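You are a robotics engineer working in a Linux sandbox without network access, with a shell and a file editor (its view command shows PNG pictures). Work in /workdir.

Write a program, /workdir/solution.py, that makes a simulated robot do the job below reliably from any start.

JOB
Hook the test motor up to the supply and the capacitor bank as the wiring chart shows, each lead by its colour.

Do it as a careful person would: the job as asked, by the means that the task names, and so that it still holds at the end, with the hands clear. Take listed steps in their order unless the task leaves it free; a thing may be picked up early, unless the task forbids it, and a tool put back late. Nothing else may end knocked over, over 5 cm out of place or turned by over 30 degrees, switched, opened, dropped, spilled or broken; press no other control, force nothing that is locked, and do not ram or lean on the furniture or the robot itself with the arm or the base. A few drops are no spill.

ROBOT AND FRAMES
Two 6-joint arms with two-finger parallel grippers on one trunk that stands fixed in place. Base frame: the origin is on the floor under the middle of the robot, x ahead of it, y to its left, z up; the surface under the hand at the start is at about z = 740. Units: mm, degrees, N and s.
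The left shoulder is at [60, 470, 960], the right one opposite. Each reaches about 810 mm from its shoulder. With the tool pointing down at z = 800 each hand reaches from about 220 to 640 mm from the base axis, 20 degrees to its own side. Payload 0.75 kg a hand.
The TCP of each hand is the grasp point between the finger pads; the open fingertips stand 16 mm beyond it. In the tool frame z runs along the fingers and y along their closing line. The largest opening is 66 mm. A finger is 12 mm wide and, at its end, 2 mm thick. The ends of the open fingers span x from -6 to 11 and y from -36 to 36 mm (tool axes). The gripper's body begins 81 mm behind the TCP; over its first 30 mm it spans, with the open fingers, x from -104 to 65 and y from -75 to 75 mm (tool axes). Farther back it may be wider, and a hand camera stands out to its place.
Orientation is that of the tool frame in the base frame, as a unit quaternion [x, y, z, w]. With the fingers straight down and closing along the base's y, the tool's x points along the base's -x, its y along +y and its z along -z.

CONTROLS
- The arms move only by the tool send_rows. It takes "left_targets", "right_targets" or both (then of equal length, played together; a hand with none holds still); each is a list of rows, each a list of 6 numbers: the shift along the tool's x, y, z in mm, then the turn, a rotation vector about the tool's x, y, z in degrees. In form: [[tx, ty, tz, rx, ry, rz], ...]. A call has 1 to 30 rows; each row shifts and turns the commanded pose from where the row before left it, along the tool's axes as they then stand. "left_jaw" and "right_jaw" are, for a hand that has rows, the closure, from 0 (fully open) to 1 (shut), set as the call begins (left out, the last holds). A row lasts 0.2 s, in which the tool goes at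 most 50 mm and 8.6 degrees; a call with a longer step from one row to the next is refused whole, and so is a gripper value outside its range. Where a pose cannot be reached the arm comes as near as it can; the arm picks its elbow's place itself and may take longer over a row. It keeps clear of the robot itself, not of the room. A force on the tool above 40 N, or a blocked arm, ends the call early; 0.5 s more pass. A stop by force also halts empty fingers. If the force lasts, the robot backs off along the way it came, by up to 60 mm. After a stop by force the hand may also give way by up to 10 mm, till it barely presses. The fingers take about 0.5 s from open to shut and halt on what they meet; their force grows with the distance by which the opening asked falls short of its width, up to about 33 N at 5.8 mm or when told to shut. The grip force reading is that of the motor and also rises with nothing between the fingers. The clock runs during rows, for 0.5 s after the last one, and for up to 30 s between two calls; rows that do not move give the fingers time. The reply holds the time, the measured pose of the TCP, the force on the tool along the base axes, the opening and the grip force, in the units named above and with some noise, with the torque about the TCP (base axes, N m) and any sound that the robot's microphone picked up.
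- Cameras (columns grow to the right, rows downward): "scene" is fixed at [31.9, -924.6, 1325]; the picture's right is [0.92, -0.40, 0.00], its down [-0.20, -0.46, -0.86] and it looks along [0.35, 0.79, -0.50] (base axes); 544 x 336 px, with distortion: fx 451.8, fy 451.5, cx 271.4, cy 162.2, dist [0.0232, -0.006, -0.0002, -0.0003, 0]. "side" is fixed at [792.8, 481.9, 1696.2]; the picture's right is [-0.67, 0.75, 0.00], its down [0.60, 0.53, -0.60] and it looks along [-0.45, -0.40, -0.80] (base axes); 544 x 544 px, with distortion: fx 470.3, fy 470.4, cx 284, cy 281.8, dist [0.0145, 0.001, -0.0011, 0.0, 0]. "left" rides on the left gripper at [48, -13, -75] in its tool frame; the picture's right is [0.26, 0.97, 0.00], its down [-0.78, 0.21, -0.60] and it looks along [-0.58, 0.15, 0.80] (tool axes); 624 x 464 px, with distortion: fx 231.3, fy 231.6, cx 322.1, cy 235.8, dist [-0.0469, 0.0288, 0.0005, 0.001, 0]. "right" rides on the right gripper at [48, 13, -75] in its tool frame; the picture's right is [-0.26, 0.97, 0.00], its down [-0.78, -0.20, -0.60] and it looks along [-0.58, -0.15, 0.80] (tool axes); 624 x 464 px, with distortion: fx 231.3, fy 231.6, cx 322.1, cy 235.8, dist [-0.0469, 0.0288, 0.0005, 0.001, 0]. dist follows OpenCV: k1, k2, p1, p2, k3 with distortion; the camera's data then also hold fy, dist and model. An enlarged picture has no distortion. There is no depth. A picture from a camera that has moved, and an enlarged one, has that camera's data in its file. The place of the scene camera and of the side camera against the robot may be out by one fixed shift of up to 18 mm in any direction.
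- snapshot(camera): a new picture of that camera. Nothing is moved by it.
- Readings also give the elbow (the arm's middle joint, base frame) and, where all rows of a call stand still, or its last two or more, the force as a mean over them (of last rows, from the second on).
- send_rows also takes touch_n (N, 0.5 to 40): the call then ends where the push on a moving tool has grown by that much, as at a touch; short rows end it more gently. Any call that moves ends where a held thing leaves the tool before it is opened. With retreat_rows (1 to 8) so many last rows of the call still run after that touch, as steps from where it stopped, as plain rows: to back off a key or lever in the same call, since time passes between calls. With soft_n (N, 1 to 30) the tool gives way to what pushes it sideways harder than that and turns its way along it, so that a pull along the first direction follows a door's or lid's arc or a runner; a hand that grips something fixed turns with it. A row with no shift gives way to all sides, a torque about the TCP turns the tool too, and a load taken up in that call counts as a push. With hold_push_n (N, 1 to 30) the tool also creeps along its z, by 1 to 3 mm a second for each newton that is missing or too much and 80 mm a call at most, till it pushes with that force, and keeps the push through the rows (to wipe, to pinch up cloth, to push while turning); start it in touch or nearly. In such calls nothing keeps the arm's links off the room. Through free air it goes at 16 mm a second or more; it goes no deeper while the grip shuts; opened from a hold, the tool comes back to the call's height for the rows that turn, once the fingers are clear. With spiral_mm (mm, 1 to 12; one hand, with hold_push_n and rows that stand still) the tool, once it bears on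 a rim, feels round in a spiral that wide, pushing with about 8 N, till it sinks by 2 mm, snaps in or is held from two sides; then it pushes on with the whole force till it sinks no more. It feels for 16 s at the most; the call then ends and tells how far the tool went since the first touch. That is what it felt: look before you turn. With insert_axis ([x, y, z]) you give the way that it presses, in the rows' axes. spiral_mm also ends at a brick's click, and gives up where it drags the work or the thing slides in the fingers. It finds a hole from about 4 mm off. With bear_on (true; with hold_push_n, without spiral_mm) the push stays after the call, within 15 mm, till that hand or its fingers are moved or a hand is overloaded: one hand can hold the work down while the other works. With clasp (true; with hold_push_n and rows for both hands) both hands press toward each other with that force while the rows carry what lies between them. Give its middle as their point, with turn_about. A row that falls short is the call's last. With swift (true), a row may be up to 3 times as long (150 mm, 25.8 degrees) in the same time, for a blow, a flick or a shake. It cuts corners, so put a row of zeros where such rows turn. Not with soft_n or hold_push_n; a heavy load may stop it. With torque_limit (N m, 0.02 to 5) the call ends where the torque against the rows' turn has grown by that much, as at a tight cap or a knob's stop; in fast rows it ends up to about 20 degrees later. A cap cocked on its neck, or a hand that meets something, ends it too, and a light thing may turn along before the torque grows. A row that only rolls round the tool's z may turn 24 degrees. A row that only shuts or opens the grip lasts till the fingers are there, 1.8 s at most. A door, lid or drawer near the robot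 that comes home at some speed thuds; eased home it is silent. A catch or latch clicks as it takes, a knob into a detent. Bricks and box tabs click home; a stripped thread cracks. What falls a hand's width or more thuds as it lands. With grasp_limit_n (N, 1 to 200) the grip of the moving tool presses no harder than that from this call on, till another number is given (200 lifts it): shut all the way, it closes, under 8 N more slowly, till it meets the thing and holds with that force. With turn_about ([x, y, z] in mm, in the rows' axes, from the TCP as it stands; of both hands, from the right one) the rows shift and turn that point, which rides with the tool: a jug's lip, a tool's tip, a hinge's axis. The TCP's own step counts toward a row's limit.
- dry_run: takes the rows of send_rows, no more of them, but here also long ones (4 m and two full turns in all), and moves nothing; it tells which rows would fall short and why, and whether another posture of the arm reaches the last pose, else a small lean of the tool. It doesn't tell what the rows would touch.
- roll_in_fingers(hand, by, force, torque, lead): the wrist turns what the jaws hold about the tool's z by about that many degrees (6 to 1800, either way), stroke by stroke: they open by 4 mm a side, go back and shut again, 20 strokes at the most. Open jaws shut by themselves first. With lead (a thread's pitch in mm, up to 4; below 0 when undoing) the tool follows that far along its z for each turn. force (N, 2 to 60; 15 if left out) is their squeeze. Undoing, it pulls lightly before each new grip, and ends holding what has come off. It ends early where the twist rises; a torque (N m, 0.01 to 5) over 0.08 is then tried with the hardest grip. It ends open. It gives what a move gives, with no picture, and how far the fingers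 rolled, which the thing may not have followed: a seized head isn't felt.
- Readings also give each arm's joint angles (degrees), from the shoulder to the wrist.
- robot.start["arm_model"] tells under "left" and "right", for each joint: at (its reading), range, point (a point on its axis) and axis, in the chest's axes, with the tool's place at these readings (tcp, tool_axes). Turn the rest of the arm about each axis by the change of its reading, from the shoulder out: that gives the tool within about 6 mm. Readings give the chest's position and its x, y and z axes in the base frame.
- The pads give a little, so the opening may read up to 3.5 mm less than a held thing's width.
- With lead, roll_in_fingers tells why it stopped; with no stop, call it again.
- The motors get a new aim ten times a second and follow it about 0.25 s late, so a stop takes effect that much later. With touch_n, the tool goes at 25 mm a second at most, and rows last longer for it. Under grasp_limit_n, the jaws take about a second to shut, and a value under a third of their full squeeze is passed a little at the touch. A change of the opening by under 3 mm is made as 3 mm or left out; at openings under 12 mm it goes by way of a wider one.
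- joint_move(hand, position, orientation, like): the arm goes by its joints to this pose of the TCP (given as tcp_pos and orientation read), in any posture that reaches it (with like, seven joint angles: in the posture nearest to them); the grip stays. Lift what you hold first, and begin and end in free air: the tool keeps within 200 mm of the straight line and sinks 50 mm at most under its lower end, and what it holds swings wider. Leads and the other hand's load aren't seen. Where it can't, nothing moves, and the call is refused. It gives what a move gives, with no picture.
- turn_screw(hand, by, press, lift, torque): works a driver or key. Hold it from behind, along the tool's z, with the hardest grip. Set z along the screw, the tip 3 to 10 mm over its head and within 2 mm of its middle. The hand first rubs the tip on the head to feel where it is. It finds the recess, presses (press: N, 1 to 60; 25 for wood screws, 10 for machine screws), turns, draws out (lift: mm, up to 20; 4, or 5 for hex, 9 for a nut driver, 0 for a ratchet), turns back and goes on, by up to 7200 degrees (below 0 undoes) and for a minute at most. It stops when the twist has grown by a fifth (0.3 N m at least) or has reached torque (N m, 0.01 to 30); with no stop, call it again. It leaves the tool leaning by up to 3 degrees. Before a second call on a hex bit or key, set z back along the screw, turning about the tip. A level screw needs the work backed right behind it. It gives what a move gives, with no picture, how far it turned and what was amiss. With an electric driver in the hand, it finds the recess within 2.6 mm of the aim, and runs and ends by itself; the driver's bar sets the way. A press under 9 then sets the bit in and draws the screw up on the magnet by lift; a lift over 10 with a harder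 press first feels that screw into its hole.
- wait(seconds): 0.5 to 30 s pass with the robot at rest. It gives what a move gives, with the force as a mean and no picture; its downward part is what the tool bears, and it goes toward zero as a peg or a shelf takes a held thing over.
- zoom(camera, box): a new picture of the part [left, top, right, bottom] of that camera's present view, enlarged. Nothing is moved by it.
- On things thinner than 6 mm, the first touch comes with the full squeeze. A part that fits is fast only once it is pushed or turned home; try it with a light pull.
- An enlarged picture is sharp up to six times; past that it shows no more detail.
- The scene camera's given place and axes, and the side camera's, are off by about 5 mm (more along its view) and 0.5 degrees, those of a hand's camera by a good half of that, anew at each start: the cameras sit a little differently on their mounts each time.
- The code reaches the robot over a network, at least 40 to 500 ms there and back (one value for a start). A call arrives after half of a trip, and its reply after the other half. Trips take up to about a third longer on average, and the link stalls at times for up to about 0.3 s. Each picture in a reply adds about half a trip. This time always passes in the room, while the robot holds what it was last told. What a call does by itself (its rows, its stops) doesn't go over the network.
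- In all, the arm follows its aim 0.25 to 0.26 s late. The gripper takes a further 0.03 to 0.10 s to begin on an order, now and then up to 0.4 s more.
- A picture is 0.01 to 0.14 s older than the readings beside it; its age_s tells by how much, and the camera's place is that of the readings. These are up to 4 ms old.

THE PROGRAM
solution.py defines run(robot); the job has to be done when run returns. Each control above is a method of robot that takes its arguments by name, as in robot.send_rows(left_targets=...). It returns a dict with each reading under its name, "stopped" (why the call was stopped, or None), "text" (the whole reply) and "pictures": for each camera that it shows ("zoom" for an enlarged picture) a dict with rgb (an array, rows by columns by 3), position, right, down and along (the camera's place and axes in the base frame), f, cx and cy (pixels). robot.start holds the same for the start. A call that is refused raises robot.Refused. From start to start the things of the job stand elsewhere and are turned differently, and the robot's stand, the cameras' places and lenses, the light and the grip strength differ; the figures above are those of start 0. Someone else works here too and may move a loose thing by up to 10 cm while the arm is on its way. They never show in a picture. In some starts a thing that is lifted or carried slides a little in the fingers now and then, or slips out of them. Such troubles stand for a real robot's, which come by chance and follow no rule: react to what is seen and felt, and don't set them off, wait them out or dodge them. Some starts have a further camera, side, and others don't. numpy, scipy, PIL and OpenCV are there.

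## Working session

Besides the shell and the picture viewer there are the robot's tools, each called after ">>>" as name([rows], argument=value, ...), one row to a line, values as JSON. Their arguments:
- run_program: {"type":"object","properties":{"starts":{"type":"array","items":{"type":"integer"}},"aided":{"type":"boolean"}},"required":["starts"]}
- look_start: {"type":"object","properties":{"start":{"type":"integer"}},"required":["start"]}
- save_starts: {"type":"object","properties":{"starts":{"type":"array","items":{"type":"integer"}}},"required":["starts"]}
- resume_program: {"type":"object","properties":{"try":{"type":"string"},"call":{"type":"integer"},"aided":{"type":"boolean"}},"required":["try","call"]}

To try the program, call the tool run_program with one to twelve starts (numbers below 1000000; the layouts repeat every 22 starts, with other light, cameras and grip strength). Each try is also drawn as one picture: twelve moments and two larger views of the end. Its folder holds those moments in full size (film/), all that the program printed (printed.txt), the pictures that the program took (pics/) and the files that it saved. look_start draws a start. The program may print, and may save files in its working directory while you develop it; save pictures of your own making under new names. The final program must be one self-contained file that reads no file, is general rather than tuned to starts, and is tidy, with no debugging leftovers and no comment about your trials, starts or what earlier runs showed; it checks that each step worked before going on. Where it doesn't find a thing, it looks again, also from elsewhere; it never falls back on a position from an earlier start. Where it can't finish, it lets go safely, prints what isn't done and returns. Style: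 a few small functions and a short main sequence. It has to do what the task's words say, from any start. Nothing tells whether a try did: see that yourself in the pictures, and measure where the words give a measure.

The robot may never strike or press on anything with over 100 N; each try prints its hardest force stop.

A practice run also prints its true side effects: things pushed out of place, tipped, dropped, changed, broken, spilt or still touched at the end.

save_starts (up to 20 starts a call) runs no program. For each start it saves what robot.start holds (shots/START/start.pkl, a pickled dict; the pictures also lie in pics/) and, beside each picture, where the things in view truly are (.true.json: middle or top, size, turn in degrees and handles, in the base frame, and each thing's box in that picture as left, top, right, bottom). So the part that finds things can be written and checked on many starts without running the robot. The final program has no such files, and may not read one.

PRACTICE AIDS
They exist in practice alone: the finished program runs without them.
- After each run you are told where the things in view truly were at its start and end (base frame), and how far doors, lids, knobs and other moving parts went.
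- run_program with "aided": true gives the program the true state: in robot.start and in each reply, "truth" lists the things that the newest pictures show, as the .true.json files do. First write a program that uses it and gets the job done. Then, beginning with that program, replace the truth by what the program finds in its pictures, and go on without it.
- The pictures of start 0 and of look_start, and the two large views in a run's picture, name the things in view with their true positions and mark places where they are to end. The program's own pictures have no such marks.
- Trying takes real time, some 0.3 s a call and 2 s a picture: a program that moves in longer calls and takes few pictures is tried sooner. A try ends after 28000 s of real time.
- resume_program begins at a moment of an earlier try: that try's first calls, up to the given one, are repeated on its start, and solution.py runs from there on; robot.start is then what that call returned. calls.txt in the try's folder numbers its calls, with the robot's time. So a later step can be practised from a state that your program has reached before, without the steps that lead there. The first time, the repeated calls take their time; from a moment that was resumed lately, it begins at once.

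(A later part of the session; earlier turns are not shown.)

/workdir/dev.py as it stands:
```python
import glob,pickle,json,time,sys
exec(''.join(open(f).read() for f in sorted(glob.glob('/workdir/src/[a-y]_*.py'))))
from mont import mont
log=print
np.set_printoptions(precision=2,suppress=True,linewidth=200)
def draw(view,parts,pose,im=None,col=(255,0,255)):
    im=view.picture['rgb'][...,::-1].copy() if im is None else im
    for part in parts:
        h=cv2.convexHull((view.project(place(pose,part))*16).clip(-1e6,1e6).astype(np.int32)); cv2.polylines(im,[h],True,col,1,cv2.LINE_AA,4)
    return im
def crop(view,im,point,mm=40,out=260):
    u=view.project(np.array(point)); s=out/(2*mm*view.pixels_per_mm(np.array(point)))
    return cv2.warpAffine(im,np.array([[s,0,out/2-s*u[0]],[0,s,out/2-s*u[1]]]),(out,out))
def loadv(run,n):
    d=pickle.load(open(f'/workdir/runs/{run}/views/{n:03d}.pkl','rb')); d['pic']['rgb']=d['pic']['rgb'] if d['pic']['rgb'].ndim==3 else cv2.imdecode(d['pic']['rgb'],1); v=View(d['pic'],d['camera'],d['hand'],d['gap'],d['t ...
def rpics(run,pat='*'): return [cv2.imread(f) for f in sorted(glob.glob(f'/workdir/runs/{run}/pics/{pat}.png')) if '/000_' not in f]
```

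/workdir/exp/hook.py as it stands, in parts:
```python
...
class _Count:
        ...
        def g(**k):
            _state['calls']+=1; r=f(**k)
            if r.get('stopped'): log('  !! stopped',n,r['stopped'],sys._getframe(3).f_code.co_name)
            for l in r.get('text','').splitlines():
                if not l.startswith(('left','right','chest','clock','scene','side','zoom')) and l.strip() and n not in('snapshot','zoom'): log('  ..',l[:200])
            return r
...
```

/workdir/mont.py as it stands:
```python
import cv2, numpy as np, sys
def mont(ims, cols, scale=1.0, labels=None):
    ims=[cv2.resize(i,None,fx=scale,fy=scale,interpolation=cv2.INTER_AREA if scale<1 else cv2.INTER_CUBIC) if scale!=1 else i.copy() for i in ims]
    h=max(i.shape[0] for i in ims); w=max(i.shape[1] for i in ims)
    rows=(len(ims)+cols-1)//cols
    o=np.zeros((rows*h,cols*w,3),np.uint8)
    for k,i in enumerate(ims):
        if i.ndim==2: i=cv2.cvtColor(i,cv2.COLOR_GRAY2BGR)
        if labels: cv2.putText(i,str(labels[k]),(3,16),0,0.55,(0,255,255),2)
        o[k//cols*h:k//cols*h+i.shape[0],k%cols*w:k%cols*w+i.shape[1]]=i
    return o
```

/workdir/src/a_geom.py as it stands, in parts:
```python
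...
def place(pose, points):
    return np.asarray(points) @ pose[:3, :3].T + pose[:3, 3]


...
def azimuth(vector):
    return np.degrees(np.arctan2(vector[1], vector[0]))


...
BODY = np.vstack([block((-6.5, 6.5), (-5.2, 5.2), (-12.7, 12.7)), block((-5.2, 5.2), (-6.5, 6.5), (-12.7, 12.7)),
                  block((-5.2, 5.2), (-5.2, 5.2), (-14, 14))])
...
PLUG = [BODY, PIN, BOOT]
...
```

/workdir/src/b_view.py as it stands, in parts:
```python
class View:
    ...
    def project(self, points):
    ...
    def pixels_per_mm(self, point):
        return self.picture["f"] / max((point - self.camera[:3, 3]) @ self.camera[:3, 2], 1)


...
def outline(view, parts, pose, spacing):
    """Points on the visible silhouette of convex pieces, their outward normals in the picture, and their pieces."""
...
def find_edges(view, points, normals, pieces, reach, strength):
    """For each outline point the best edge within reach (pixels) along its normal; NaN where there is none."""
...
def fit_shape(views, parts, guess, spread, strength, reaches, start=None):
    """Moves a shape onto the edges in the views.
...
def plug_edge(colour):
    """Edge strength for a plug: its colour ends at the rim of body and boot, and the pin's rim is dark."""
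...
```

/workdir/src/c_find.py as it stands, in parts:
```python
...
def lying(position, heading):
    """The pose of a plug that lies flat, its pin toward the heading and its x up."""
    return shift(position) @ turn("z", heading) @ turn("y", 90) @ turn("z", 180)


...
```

View /workdir/v/a.png

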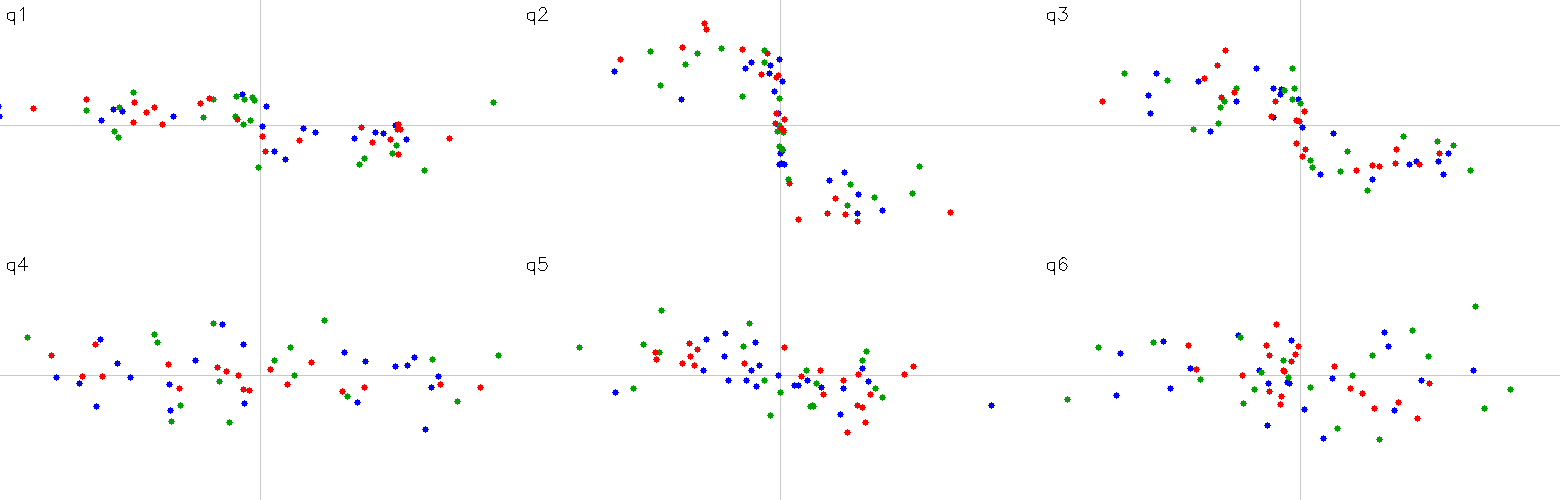

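```bash
cd /workdir && cat > t26.py <<'EOF'
from dev import *
V=[]
for r in ('015_start0','015_start2','015_start5','015_start20'):
    for f in sorted(glob.glob(f'runs/{r}/views/*.pkl')):
        d=pickle.load(open(f,'rb'))
        if d['caller']=='pick' and d['args'][1]==70: V.append(loadv(r,int(f[-7:-4])))
print(len(V))
rows=[]
for v in V:
    c=v.d['loc']['colour']; g=v.d['loc']['plug']; g=lying(g[:3,3],azimuth(g[:,2]))
    P,sh=fit_shape([v],[BODY],g,(4,3,3,6,.3,.3),plug_edge(c),(3,1.5,.8,.5))
    if sh[0]<.85: continue
    pts,nr,pc=outline(v,PLUG,P,3); e,vis=find_edges(v,place(P,pts),nr,pc,6,plug_edge(c)); off=(e-(v.project(place(P,pts))*nr).sum(1))/v.pixels_per_mm(P[:3,3])
    z=pts[:,2]; m=lambda k:np.nanmean([np.nanmedian(off[k&s]) for s in (pts[:,1]>0,pts[:,1]<0)])
    rows.append([m((pc==0)&(abs(z)<10)),np.nanmedian(off[(pc==0)&(z>13.5)]),np.nanmedian(off[(pc==0)&(z<-13.5)]),m((pc==1)&(z<19)),m((pc==1)&(z>19)&(z<24)),m((pc==1)&(z>24)&(z<26)),m((pc==1)&(z>26.3)&(z<27.7)),np.nanmedian(off[(pc==1)&(z>27.9)]),m((pc==2)&(z>-18)),m((pc==2)&(z<-20)&(z>-23.5))])
print('side front back pin14-19 19-24 24-26 taper tip bootA bootB'); print(np.nanmedian(rows,0)); print(np.nanstd(rows,0),len(rows))
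EOF
python3 t26.py 2>/dev/null
```

```text
29
side front back pin14-19 19-24 24-26 taper tip bootA bootB
[-0.04  0.04  0.21 -0.48 -0.5  -0.48 -0.05  0.02  0.11  0.17]
[0.03 0.03 0.14 0.19 0.17 0.12 0.14 0.16 0.12 0.1 ] 17
```

```bash
cd /workdir && ls && wc -l src/* exp/* && cat mk.sh && cat src/a_geom.py src/b_view.py
```

```text
U2.pkl
__pycache__
cal.pkl
col.py
dev.py
exp
fing.py
geo.py
lay.py
mk.sh
mock.py
mont.py
obs.pkl
ortho.py
pics
plugs.pkl
runs
shots
show.py
solution.py
src
src_old
start0
t1.py
t10.py
t11.py
t12.py
t13.py
t14.py
t15.py
t16.py
t17.py
t18.py
t19.py
t2.py
t20.py
t21.py
t22.py
t23.py
t24.py
t25.py
t26.py
t3.py
t4.py
t5.py
t6.py
t7.py
t8.py
t9.py
v
   77 src/a_geom.py
  153 src/b_view.py
   80 src/c_find.py
   51 src/d_panel.py
  182 src/e_arm.py
  161 src/f_bench.py
   87 src/g_plan.py
  159 src/h_act.py
   53 exp/base.py
   50 exp/e1.py
   14 exp/e2.py
    9 exp/e3.py
   24 exp/e4.py
   22 exp/e5.py
   21 exp/e6.py
   47 exp/hook.py
 1190 total
#!/bin/bash
cd /workdir; cat src/[a-y]_*.py exp/hook.py "$@" > solution.py; python3 -m py_compile solution.py
from itertools import groupby, product
from types import SimpleNamespace

import cv2
import numpy as np
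from scipy import ndimage
from scipy.optimize import least_squares
from scipy.spatial.transform import Rotation

UP = np.array([0.0, 0.0, 1.0])
TABLE_Z = 740.0


def frame(rotation=np.eye(3), position=(0, 0, 0)):
    pose = np.eye(4)
    pose[:3, :3], pose[:3, 3] = rotation, position
    return pose


def shift(*vector):
    return frame(position=np.ravel(vector))


def turn(axis, degrees):
    c, s = np.cos(np.radians(degrees)), np.sin(np.radians(degrees))
    i, j = {"x": (1, 2), "y": (2, 0), "z": (0, 1)}[axis]
    pose = np.eye(4)
    pose[i, i], pose[i, j], pose[j, i], pose[j, j] = c, -s, s, c
    return pose


def twist(six):
    """The pose for a shift (mm) and a rotation vector (degrees)."""
    return frame(cv2.Rodrigues(np.radians(np.array(six[3:], float)))[0], six[:3])


def untwist(pose):
    return np.concatenate([pose[:3, 3], Rotation.from_matrix(pose[:3, :3]).as_rotvec(degrees=True)])


def place(pose, points):
    return np.asarray(points) @ pose[:3, :3].T + pose[:3, 3]


def wrap(degrees):
    return (degrees + 180) % 360 - 180


def azimuth(vector):
    return np.degrees(np.arctan2(vector[1], vector[0]))


inv, norm = np.linalg.inv, np.linalg.norm


def block(xs, ys, zs):
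    return np.array([(x, y, z) for x in xs for y in ys for z in zs], float)


def ring(radius, z, corners=16):
    a = np.linspace(0, 2 * np.pi, corners, endpoint=False)
    return np.c_[radius * np.cos(a), radius * np.sin(a), np.full(corners, z)]


# A plug's frame lies in the middle of its body, with z along the pin.
BODY = np.vstack([block((-6.5, 6.5), (-5.2, 5.2), (-12.7, 12.7)), block((-5.2, 5.2), (-6.5, 6.5), (-12.7, 12.7)),
                  block((-5.2, 5.2), (-5.2, 5.2), (-14, 14))])
PIN = np.vstack([ring(2, 14), ring(2, 26), ring(1, 28)])
BOOT = np.vstack([ring(4.4, -14), ring(2.6, -24)])
PLUG = [BODY, PIN, BOOT]


def finger(gap, side):
    """One finger as convex pieces in the tool frame."""
    tip = np.vstack([block((6.5, -6), (0, 2), (17,)), block((14, -13), (0, 17), (-20,))])
    root = np.vstack([tip[4:], block((20, -15), (3, 33), (-30,)), block((20, -22), (6, 40), (-45, -68))])
    return [(part + (0, gap / 2, 0)) * (1, side, 1) for part in (tip, root)]


class View:
    """A picture with its camera's pose, as the arm's readings have it."""

    def __init__(self, picture, camera=None, hand=None, gap=None, tint=None):
        self.picture, self.hand, self.gap, self.tint, self.maps = picture, hand, gap, tint, {}
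        self.camera = camera_pose(picture) if camera is None else camera
        self.size = np.array(picture["rgb"].shape[1::-1])
        logs = np.log(cv2.GaussianBlur(picture["rgb"].astype(np.float32), (0, 0), 0.8) + 6)
        self.tones = logs @ np.float32([[1, -0.5, 1 / 3], [-1, -0.5, 1 / 3], [0, 1, 1 / 3]])
        self.hidden = np.zeros(logs.shape[:2], np.float32)
        if hand is not None:
            self.hide(finger(gap, 1) + finger(gap, -1), [hand])

    def project(self, points):
        local = (points - self.camera[:3, 3]) @ self.camera[:3, :3]
        depth = np.maximum(local[..., 2], 1)
        x, y = local[..., 0] / depth, local[..., 1] / depth
        p = self.picture
        if "dist" in p:
            k1, k2, p1, p2, _ = p["dist"]
            r = np.minimum(x * x + y * y, 4)
            gain = 1 + k1 * r + k2 * r * r
            x, y = x * gain + 2 * p1 * x * y + p2 * (r + 2 * x * x), y * gain + p1 * (r + 2 * y * y) + 2 * p2 * x * y
        return np.stack([p["f"] * x + p["cx"], p.get("fy", p["f"]) * y + p["cy"]], -1)

    def cover(self, parts):
        """The pixels that these convex pieces cover."""
        mask = np.zeros(self.size[::-1], np.float32)
        for part in parts:
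            corners = self.project(part).clip(-2e4, 2e4).astype(np.int32)
            cv2.fillConvexPoly(mask, cv2.convexHull(corners), 1)
        return mask

    def hide(self, parts, poses):
        """Leaves out of all searches what a shape covers at these poses."""
        self.hidden = np.maximum(self.hidden, self.cover([place(pose, part) for pose in poses for part in parts]))

    def likeness(self, colour):
        if colour not in self.maps:
            self.maps[colour] = colour_map(self, colour, self.tint)
        return self.maps[colour]

    def pixels_per_mm(self, point):
        return self.picture["f"] / max((point - self.camera[:3, 3]) @ self.camera[:3, 2], 1)


def camera_pose(picture):
    axes = np.c_[picture["right"], picture["down"], picture["along"]]
    return frame(Rotation.from_matrix(axes).as_matrix(), picture["position"])


def sample(image, pixels, outside=0):
    return cv2.remap(image, np.float32(pixels), None, cv2.INTER_LINEAR, borderValue=(outside,) * 3)


def outline(view, parts, pose, spacing):
    """Points on the visible silhouette of convex pieces, their outward normals in the picture, and their pieces."""
    hulls = [view.project(place(pose, part)).astype(np.float32) for part in parts]
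    order = [cv2.convexHull(hull, returnPoints=False)[:, 0] for hull in hulls]
    points, normals, pieces = [], [], []
    for k, (part, hull, ring_order) in enumerate(zip(parts, hulls, order)):
        corners, flat = part[np.r_[ring_order, ring_order[0]]], hull[np.r_[ring_order, ring_order[0]]]
        steps = np.diff(flat, axis=0)
        run = np.r_[0, np.cumsum(norm(steps, axis=1))]
        if run[-1] < 4:
            continue
        at = np.linspace(0, run[-1], int(np.clip(run[-1] / spacing, 8, 120)), endpoint=False) + 0.01
        edge = np.searchsorted(run, at) - 1
        share = ((at - run[edge]) / (run[edge + 1] - run[edge]))[:, None]
        pixels = flat[edge] + share * steps[edge]
        free = np.ones(len(at), bool)
        for j, other in enumerate(hulls):
            if j != k and np.all(other.min(0) < flat.max(0) + 2) and np.all(other.max(0) > flat.min(0) - 2):
                free &= [cv2.pointPolygonTest(other[order[j]], (float(u), float(v)), True) < -1.5 for u, v in pixels]
        points.append((corners[edge] + share * (corners[edge + 1] - corners[edge]))[free])
        normals.append((steps[edge][:, ::-1] * (1, -1) / norm(steps[edge], axis=1)[:, None])[free])
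        pieces.append(np.full(free.sum(), k))
    if not points:
        return np.zeros((0, 3)), np.zeros((0, 2)), np.zeros(0, int)
    return np.vstack(points), np.vstack(normals), np.concatenate(pieces)


def find_edges(view, points, normals, pieces, reach, strength):
    """For each outline point the best edge within reach (pixels) along its normal; NaN where there is none."""
    offsets = np.arange(-np.ceil(reach) - 3, np.ceil(reach) + 3.1, 0.5)
    pixels = view.project(points)
    lines = pixels[:, None] + offsets[:, None] * normals[:, None]
    score = strength(view, lines, pieces)
    usable = ndimage.maximum_filter1d(sample(view.hidden, lines, 1), 11, axis=1) < 0.1
    peak = (score >= ndimage.maximum_filter1d(score, 5, axis=1)) & usable & (np.abs(offsets) <= reach)
    best = np.argmax(score * peak * (1 - 0.4 * (offsets / reach) ** 2), axis=1).clip(1, len(offsets) - 2)
    before, top, after = (score[np.arange(len(best)), best + k] for k in (-1, 0, 1))
    offset = offsets[best] + 0.25 * (after - before) / np.maximum(2 * top - before - after, 1e-6)
    found = peak[np.arange(len(best)), best] & (top > 1)
    return np.where(found, (pixels * normals).sum(1) + offset, np.nan), usable[:, len(offsets) // 2]


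def fit_shape(views, parts, guess, spread, strength, reaches, start=None):
    """Moves a shape onto the edges in the views.

    The pose may leave the guess by about spread (mm and degrees, in the shape's axes); reaches are the search
    widths of the rounds in mm. Gives the pose, and for each piece the share of its visible outline on an edge.
    """
    spread = np.array(spread, float)
    x = np.zeros(6) if start is None else untwist(inv(guess) @ start) / spread
    for reach in reaches:
        pose, seen = guess @ twist(x * spread), []
        for view in views:
            scale = np.median([view.pixels_per_mm(place(pose, part).mean(0)) for part in parts])
            points, normals, pieces = outline(view, parts, pose, max(scale, 2))
            if len(points):
                width = max(reach * scale, 2)
                goal, visible = find_edges(view, place(pose, points), normals, pieces, width, strength)
                seen.append((view, points[visible], normals[visible], goal[visible], pieces[visible], width))
        if not seen:
            return pose, np.zeros(len(parts))

        def misses(x):
            pose = guess @ twist(x * spread)
            return np.concatenate([((view.project(place(pose, points)) * normals).sum(1) - goal) / width
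                                   for view, points, normals, goal, _, width in seen])

        for _ in range(5):
            miss = misses(x)
            good = np.isfinite(miss)
            slope = np.array([misses(x + 0.01 * e) - miss for e in np.eye(6)]).T[good] / 0.01
            weighted = slope.T * 3 / (1 + (miss[good] / 0.4) ** 2)
            x = x - np.linalg.solve(weighted @ slope + np.eye(6), weighted @ miss[good] + x)
    hit, pieces = np.abs(misses(x)) < 0.6, np.concatenate([s[4] for s in seen])
    shares = np.bincount(pieces, hit, len(parts)) / np.maximum(np.bincount(pieces, minlength=len(parts)), 8)
    return guess @ twist(x * spread), shares


def dark_edge(view, lines, pieces=None):
    """Edge strength for things that are darker than what surrounds them."""
    bright = np.exp(sample(view.tones, lines)[..., 2])
    return ndimage.gaussian_filter1d(bright, 1.5, axis=1, order=1) / (bright.max(1, keepdims=True) * 0.01)


def plug_edge(colour):
    """Edge strength for a plug: its colour ends at the rim of body and boot, and the pin's rim is dark."""
    if colour == "black":
        return dark_edge

    def strength(view, lines, pieces):
        change = norm(ndimage.gaussian_filter1d(sample(view.tones, lines), 1.5, axis=1, order=1) * (1, 1, 0.4), axis=2)
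        likeness = ndimage.uniform_filter1d(sample(view.likeness(colour), lines), 5, axis=1)
        inside = np.maximum(np.roll(likeness, 5, axis=1), 0.7 if colour == "white" else 0.1)
        rim = np.minimum(change, 0.02 + change / 4) * (0.1 + inside * (1 - np.roll(likeness, -5, axis=1))) / 0.006
        return np.where(pieces[:, None] == 1, dark_edge(view, lines), rim)
    return strength
```

```bash
cd /workdir && cat src/c_find.py src/d_panel.py src/e_arm.py
```

```text
def ramp(value, low, high):
    return np.clip((value - low) / (high - low), 0, 1)


def colour_map(view, colour, table):
    """How much each pixel looks like a lead of this colour, judged against the bench top's tint."""
    red, blue = view.tones[..., 0] - table[0], view.tones[..., 1] - table[1]
    bench = (np.abs(red) < 0.06) & (np.abs(blue) < 0.1)
    bright = view.tones[..., 2] - np.median(view.tones[..., 2][bench] if bench.mean() > 0.03 else view.tones[..., 2])
    grey = ramp(blue, 0.08, 0.2) * ramp(blue, 0.6, 0.45) * ramp(np.abs(red + 0.08), 0.25, 0.15)
    return np.float32({
        "red": ramp(red, 0.2, 0.4),
        "blue": ramp(blue, 0.45, 0.65) * ramp(red, -0.12, -0.22) * ramp(bright, -1.1, -0.8),
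        "green": ramp(red, -0.22, -0.4) * ramp(blue, 0.5, 0.35),
        "yellow": ramp(blue, -0.12, -0.3) * ramp(red, 0.35, 0.25),
        "white": grey * ramp(bright, -0.25, -0.05),
        "black": ramp(blue, 0.02, 0.15) * ramp(blue, 0.6, 0.45) * ramp(np.abs(red), 0.35, 0.25) * ramp(bright, -0.25, -0.45),
    }[colour]) * (1 - view.hidden)


def top_view(view, image, low, high, z, scale, outside=0):
    """The image as seen from straight above on the plane at z, and that plane's points."""
    x, y = np.meshgrid(np.arange(low[0], high[0], 1 / scale), np.arange(low[1], high[1], 1 / scale), indexing="ij")
    points = np.stack([x, y, np.full_like(x, z)], -1)
    return sample(image, view.project(points), outside), points


def lying(position, heading):
    """The pose of a plug that lies flat, its pin toward the heading and its x up."""
    return shift(position) @ turn("z", heading) @ turn("y", 90) @ turn("z", 180)


PLUG_SPOTS = [(block((-9, -4.5, 0, 4.5, 9), (-4, 0, 4), (0,)), 1.0), (block((-16, -19, -22), (0,), (0,)), 0.4),
              (block((-8, 0, 8), (-12, 12), (0,)), -0.5), (block((19, 23), (-5, 5), (0,)), -0.4),
              (block((-21,), (-8, 8), (0,)), -0.2), (block((20, 24, 34), (0,), (0,)), -0.3)]


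def spot_plugs(view, likeness, low, high, z):
    """Poses of plug-shaped patches that lie flat at height z, with their scores, the best first."""
    flat, points = top_view(view, likeness, low, high, z, 1)
    thick = cv2.blur(flat, (9, 9))
    labels, count = ndimage.label(thick > 0.62)
    flat, found = cv2.GaussianBlur(flat, (0, 0), 1), []
    headings = np.arange(0, 360, 6)
    turns = np.array([turn("z", heading)[:2, :2] for heading in headings])
    for k, box in enumerate(ndimage.find_objects(labels), 1):
        cells = np.argwhere(labels[box] == k) + (box[0].start, box[1].start)
        if not 12 < len(cells) < 2500:
            continue
        cells = cells[np.all(cells % 2 == 0, axis=1)]
        if not len(cells):
            continue
        score = 0
        for spots, weight in PLUG_SPOTS:
            at = cells[:, None, None] + spots[:, :2] @ turns.transpose(0, 2, 1)
            score = score + weight * ndimage.map_coordinates(flat, np.moveaxis(at, -1, 0), order=1).mean(-1)
        while score.max() > 0.6:
            i, j = np.unravel_index(score.argmax(), score.shape)
            found.append((score[i, j], lying(points[tuple(cells[i])], headings[j])))
            local = (cells - cells[i]) @ turns[j]
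            score[(np.abs(local[:, 0]) < 26) & (np.abs(local[:, 1]) < 12)] = 0
    return sorted(found, key=lambda item: -item[0])


def spot_lying(view, colour, middle, reach, floor):
    """Plugs of a colour that seem to lie on a floor near a point. Of a white one only the upper face shows well."""
    raised = 5.5 if colour == "white" else 0.0
    spots = spot_plugs(view, view.likeness(colour), middle[:2] - reach, middle[:2] + reach, floor + 6.5 + raised)
    return [(score, shift(-raised * UP) @ pose) for score, pose in spots if score > 0.9]


def measure_lying(view, colour, middle, floor, reach=40):
    """The pose of the plug that lies nearest to a point, from a close picture, if there is one."""
    spots = sorted(spot_lying(view, colour, middle, reach, floor), key=lambda s: norm(s[1][:3, 3] - middle) - 60 * s[0])
    for score, guess in spots[:3]:
        pose, shares = fit_shape([view], PLUG, guess, (4, 3, 3, 6, 5, 4), plug_edge(colour), (3, 1.8, 1, 0.6))
        if score + shares @ (0.6, 0.15, 0.25) > 1.7:
            return pose


# The panel's frame lies in the motor's middle rear socket, with the base frame's axes.
BOXES = {"supply": (165, 8, "115 V,230 V,N,AUX,TEMP,EARTH"), "motor": (0, 0, "U1,U2,Z1,TH,PE,Z2"),
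         "capacitor": (-165, 8, "COM,12 uF,16 uF,20 uF,25 uF,30 uF")}
SOCKETS = {label: np.array([-40.0 * (k // 3), y + 42 * (1 - k % 3), z])
           for y, z, labels in BOXES.values() for k, label in enumerate(labels.split(","))}
SOCKET_RINGS = [ring(7.1, 0, 24) + at for at in SOCKETS.values()]
BOX_HEIGHT = 48.0
PANEL_Z = TABLE_Z + BOX_HEIGHT


def search_panel(view, guess, spread, rounds=7, count=2000):
    """The pose near the guess at which the most sockets fall on dark rings in white."""
    bright = np.exp(view.tones[..., 2]) * (1 - view.hidden)
    white = np.percentile(bright, 98)
    centres = np.array(list(SOCKETS.values()))
    inner = ring(4.8, 0, 6)
    outer = np.array([(11, 0, 0), (8, 8, 0), (8, -8, 0), (0, 11, 0), (0, -11, 0), (0, 20, 0), (0, -20, 0)])
    pivot = 0.3 * view.camera[:3, 3] + 0.7 * view.hand[:3, 3]
    spots = place(guess, (centres[:, None] + np.vstack([inner, outer])).reshape(-1, 3)) - pivot
    spread, random = np.array(spread, float), np.random.default_rng(0)
    x = random.normal(size=(4 * count, 6))
    for k in range(rounds):
        turns = Rotation.from_rotvec(x[:, 3:] * spread[3:], degrees=True).as_matrix()
        pixels = view.project(spots @ turns.transpose(0, 2, 1) + (x[:, :3] * spread[:3] + pivot)[:, None])
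        shade = sample(bright, pixels).reshape(len(x), len(centres), -1)
        ground = np.sort(shade[..., len(inner):], axis=-1)[..., 1:4].mean(-1) + 1
        rings = ramp(1 - shade[..., :len(inner)].mean(-1) / ground, 0.1, 0.7) * ramp(ground / white, 0.2, 0.6)
        score = rings.sum(1) - 0.03 * (x ** 2).sum(1)
        best = np.argsort(-score)[:max(count // 20 >> k, 10)]
        top = x[best[0]]
        x = x[random.choice(best, count)] + random.normal(size=(count, 6)) * 0.5 * 0.6 ** k * random.random((count, 1))
        x[0] = top
    return shift(pivot) @ twist(top * spread) @ shift(-pivot) @ guess


def spot_panel(view):
    """A rough pose of the panel, from the row of three white tops."""
    bright = np.exp(view.tones[..., 2])
    white = np.float32(ramp(bright / np.percentile(bright, 98), 0.7, 0.85) * ramp(view.tones[..., 1] - view.tint[1], 0.05, 0.15))
    flat, points = top_view(view, white, (150, -500), (800, 500), PANEL_Z + 5, 0.25)
    best = (-np.inf, None)
    for yaw in range(-20, 21, 5):
        x, y, _ = np.moveaxis(place(turn("z", -yaw), block(range(-160, 161, 4), range(-300, 301, 4), (0,))), -1, 0)
        edge = np.maximum(np.abs(x + 16) - 52, np.abs(np.abs(np.abs(y) - 82.5) - 82.5) - 69)
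        pattern = np.where(edge < 0, 1, -1.0 * (edge < 25)).reshape(81, -1)
        score = cv2.filter2D(flat, -1, pattern, borderType=cv2.BORDER_CONSTANT)
        at = points.reshape(-1, 3)[score.argmax()]
        best = max(best, (score.max(), shift(at[0], at[1], PANEL_Z) @ turn("z", yaw)), key=lambda item: item[0])
    return best[1]


# How far each joint comes to rest from its command (degrees), and its stiffness (N m per radian).
SAG = np.array([0.0, 1.0, 0.4, 0.0, 0.2, 0.0])
SLACK = np.array([0.12, 0.7, 0.35, 0.0, 0.2, 0.0])
STIFFNESS = np.array([60.0, 230.0, 250.0, 70.0, 135.0, 30.0])


class Arm:
    """One arm with its camera. Joint angles are as read; poses are true ones, once the arm is calibrated."""

    def __init__(self, robot, name):
        self.robot, self.name, self.side = robot, name, 1 if name == "left" else -1
        model = robot.start["arm_model"][name]
        shoulder, elbow, wrist = (np.array(model["point"][k]) for k in (1, 3, 5))
        self.shoulder = shoulder + np.round(robot.start["chest position"])
        self.upper, self.fore, self.reach = norm(elbow - shoulder), norm(wrist - elbow), norm(model["tcp"] - wrist)
        self.crook = np.degrees(np.arccos((elbow - shoulder)[2] / self.upper)) * np.sign(
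            (elbow - shoulder)[:2] @ (wrist - shoulder)[:2]) - model["at"][1]
        self.low, self.high = np.delete(np.array(model["range"]), 2, 0).T
        self.errors, self.tint, self.heard = np.zeros(12), None, ""
        self.read(robot.start)
        self.command = self.joints - SAG
        self.lens = robot.start["pictures"][name]
        self.given_mount = inv(self.read_pose) @ camera_pose(self.lens)

    def read(self, reply):
        name = self.name
        self.read_pose = frame(Rotation.from_quat(reply[name + "_orientation"]).as_matrix(), reply[name + "_tcp_pos"])
        self.joints = self.sharpen(np.delete(np.array(reply[name + "_joint angles"], float), 2), self.read_pose)
        self.gap = reply[name + "_finger_gap"]
        self.force = np.array(reply.get(name + "_mean force", reply[name + "_wrist_force"]))
        self.heard += "".join(line for line in reply["text"].splitlines() if line.startswith("heard"))
        self.reply = reply

    @property
    def pose(self):
        return self.forward(self.joints)

    @property
    def mount(self):
        return self.given_mount @ twist(self.errors[6:])

    def chain(self, q):
        s = -self.side
        base = shift(self.shoulder) @ turn("z", s * q[0])
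        elbow = base @ turn("y", q[1] + self.crook) @ shift(0, 0, self.upper) @ turn("y", q[2] - self.crook)
        wrist = elbow @ shift(0, 0, self.fore) @ turn("z", s * q[3]) @ turn("y", q[4]) @ turn("z", s * q[5])
        return wrist @ shift(0, 0, self.reach)

    def forward(self, q):
        return self.chain(q + self.errors[:6])

    def jacobian(self, q, point=np.eye(4)):
        """How a frame that rides on the tool shifts and turns along its own axes, per degree of each joint."""
        back = inv(self.chain(q) @ point)
        return np.array([untwist(back @ self.chain(q + 0.01 * e) @ point) for e in np.eye(6)]).T / 0.01

    def sharpen(self, q, pose):
        """Rounded joint angles, refined by the pose that was read with them."""
        slope = self.jacobian(q)
        return q + np.linalg.solve(slope.T @ slope + np.eye(6), slope.T @ untwist(inv(self.chain(q)) @ pose))

    def postures(self, pose, margin=4):
        """The sets of joint angles that reach a pose, with the wrist bent one way or the other."""
        x, y, z = pose[:3, 3] - pose[:3, 2] * self.reach - self.shoulder
        far, s = norm((x, y, z)), -self.side
        if not 150 < far < self.upper + self.fore - margin:
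            return []
        waist, slope = azimuth((x, y)), np.degrees(np.arctan2(np.hypot(x, y), z))
        lift = np.degrees(np.arccos((self.upper ** 2 + far ** 2 - self.fore ** 2) / (2 * self.upper * far)))
        drop = np.degrees(np.arccos((self.fore ** 2 + far ** 2 - self.upper ** 2) / (2 * self.fore * far)))
        m = (turn("z", waist) @ turn("y", slope + drop))[:3, :3].T @ pose[:3, :3]
        roll, bend, spin = np.degrees([np.arctan2(m[1, 2], m[0, 2]), np.arccos(np.clip(m[2, 2], -1, 1)),
                                       np.arctan2(m[2, 1], -m[2, 0])])
        arm = [s * waist, slope - lift - self.crook, lift + drop + self.crook]
        both = [wrap(np.r_[arm, s * roll + flip, bend * sign, s * spin + flip] - self.errors[:6])
                for flip, sign in ((0, 1), (180, -1))]
        return [q for q in both if np.minimum(q - self.low, self.high - q).min() > margin and abs(q[4]) > 1.5 * margin]

    def toward(self, pose, q=None, point=np.eye(4), weights=(1, 1, 1, 3, 3, 3)):
        """The joint angles near q that bring a frame riding on the tool as close as they can to a pose."""
        q = self.joints if q is None else q
        weights, effort = np.array(weights, float), np.diag([0.1, 0.1, 0.1, 0.3, 0.3, 0.3]) ** 2
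        for _ in range(6):
            slope = self.jacobian(q + self.errors[:6], point) * weights[:, None]
            miss = untwist(inv(self.forward(q) @ point) @ pose) * weights
            step = np.linalg.solve(slope.T @ slope + effort, slope.T @ miss)
            q = np.clip(q + step / max(np.abs(step).max() / 15, 1), self.low + 1, self.high - 1)
            if np.abs(step).max() < 0.05:
                break
        return q

    def displaced(self, q, vector):
        """These joint angles with the tool moved by a vector and the wrist's joints as they are."""
        goal, q = self.forward(q)[:3, 3] + vector, q.copy()
        for _ in range(6):
            pose = self.forward(q)
            slope = pose[:3, :3] @ self.jacobian(q + self.errors[:6])[:3, :3]
            q[:3] += np.linalg.solve(slope.T @ slope + 0.05 * np.eye(3), slope.T @ (goal - pose[:3, 3])).clip(-15, 15)
            q[2] = max(q[2], self.crook + 10)
        return q

    def send(self, rows, jaw=None, **options):
        if jaw is not None:
            options[self.name + "_jaw"] = jaw
        self.read(self.robot.send_rows(**{self.name + "_targets": np.array(rows, float).tolist()}, **options))
        return self.reply["stopped"]

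    def drive(self, commands, speed, **options):
        """Takes the command through these joint angles in rows; tells why it stopped, if it did."""
        rows = []
        for end in commands:
            line = np.linspace(self.command, end, 9)
            steps = np.array([untwist(inv(self.chain(a)) @ self.chain(b)) for a, b in zip(line, line[1:])])
            pace = max(norm(steps[:, :3], axis=1).max() / speed * 5, norm(steps[:, 3:], axis=1).max() / 8,
                       np.abs(line[1] - line[0]).max() / 12)
            poses = [self.chain(q) for q in np.linspace(self.command, end, int(8 * pace) + 2)]
            rows += [untwist(inv(a) @ b) for a, b in zip(poses, poses[1:])]
            self.command = end
        for part in np.array_split(rows, (len(rows) + 27) // 28):
            if self.send(np.vstack([part, np.zeros((2, 6))]), **options):
                self.command = self.joints - SAG
                return self.reply["stopped"]

    def move(self, *path, speed=200, **options):
        """Goes through these joint angles, commanding each joint past the last by what will hold it back."""
        before = path[-2] if len(path) > 1 else self.joints
        way = path[-1] - before
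        last = np.where((np.abs(way) < 0.04) & (len(path) == 1), self.command, path[-1] - SAG + np.sign(way) * SLACK)
        stopped = self.drive([q - SAG for q in path[:-1]] + [last], speed, **options)
        self.note_lag(before)
        return stopped

    def note_lag(self, before):
        """Brings the remembered command in line with where the free arm has come to rest."""
        way, lag = self.joints - before, self.joints - self.command - SAG
        self.command = self.joints - SAG - np.where(np.abs(way) > 0.1, -np.sign(way) * SLACK, lag.clip(-SLACK, SLACK))

    def swing(self, q):
        """Goes to these joint angles by the joints, which can also turn the wrist over."""
        pose, before = self.chain(q - SAG), self.joints
        try:
            self.read(self.robot.joint_move(hand=self.name, position=pose[:3, 3].tolist(), like=np.insert(q, 2, 0).tolist(),
                                            orientation=Rotation.from_matrix(pose[:3, :3]).as_quat().tolist()))
        except self.robot.Refused:
            self.move(q)
        self.command = q - SAG
        self.note_lag(before)

    def settle(self, pose, point=np.eye(4), within=1.0, speed=80, tries=4):
        """Brings a frame that rides on the tool to a nearby pose; gives the distance that is left."""
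        for _ in range(tries):
            self.move(self.toward(pose, point=point), speed=speed)
            miss = norm((self.pose @ point - pose)[:3, 3])
            if miss < within:
                break
        return miss

    def bear(self, force, aim, point=np.eye(4)):
        """One step toward pushing with a force at a frame that rides on the tool, which is kept turned like the aim."""
        pose, slope = self.pose @ point, self.jacobian(self.joints + self.errors[:6], point)
        torque = np.degrees(slope[:3].T @ pose[:3, :3].T @ (force + self.force)) / 1000
        tilt = untwist(inv(pose) @ aim) * (0, 0, 0, 0.8, 0.8, 0.8)
        upright = np.linalg.solve(slope.T @ slope + 0.03 * np.eye(6), slope.T @ tilt)
        return self.drive([self.command + np.degrees(torque / STIFFNESS) + upright], speed=30)

    def grip(self, gap):
        self.send(np.zeros((3, 6)), jaw=float(np.clip(1 - gap / 66, 0, 1)))

    def look(self, point=None, width=None):
        """A picture from the hand's camera; with a point, enlarged to so many mm around it."""
        if point is None:
            picture = self.robot.snapshot(camera=self.name)["pictures"][self.name]
        else:
            whole = View(self.lens, self.pose @ self.mount)
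            half = whole.size * np.clip(width * whole.pixels_per_mm(point) / whole.size[1], 1 / 6, 1) / 2
            middle = np.clip(whole.project(point), half, whole.size - half)
            box = np.r_[middle - half, middle + half].round().astype(int).tolist()
            picture = self.robot.zoom(camera=self.name, box=box)["pictures"]["zoom"]
        self.joints = self.sharpen(self.joints, camera_pose(picture) @ inv(self.given_mount))
        return View(picture, self.pose @ self.mount, self.pose, self.gap, self.tint)
```

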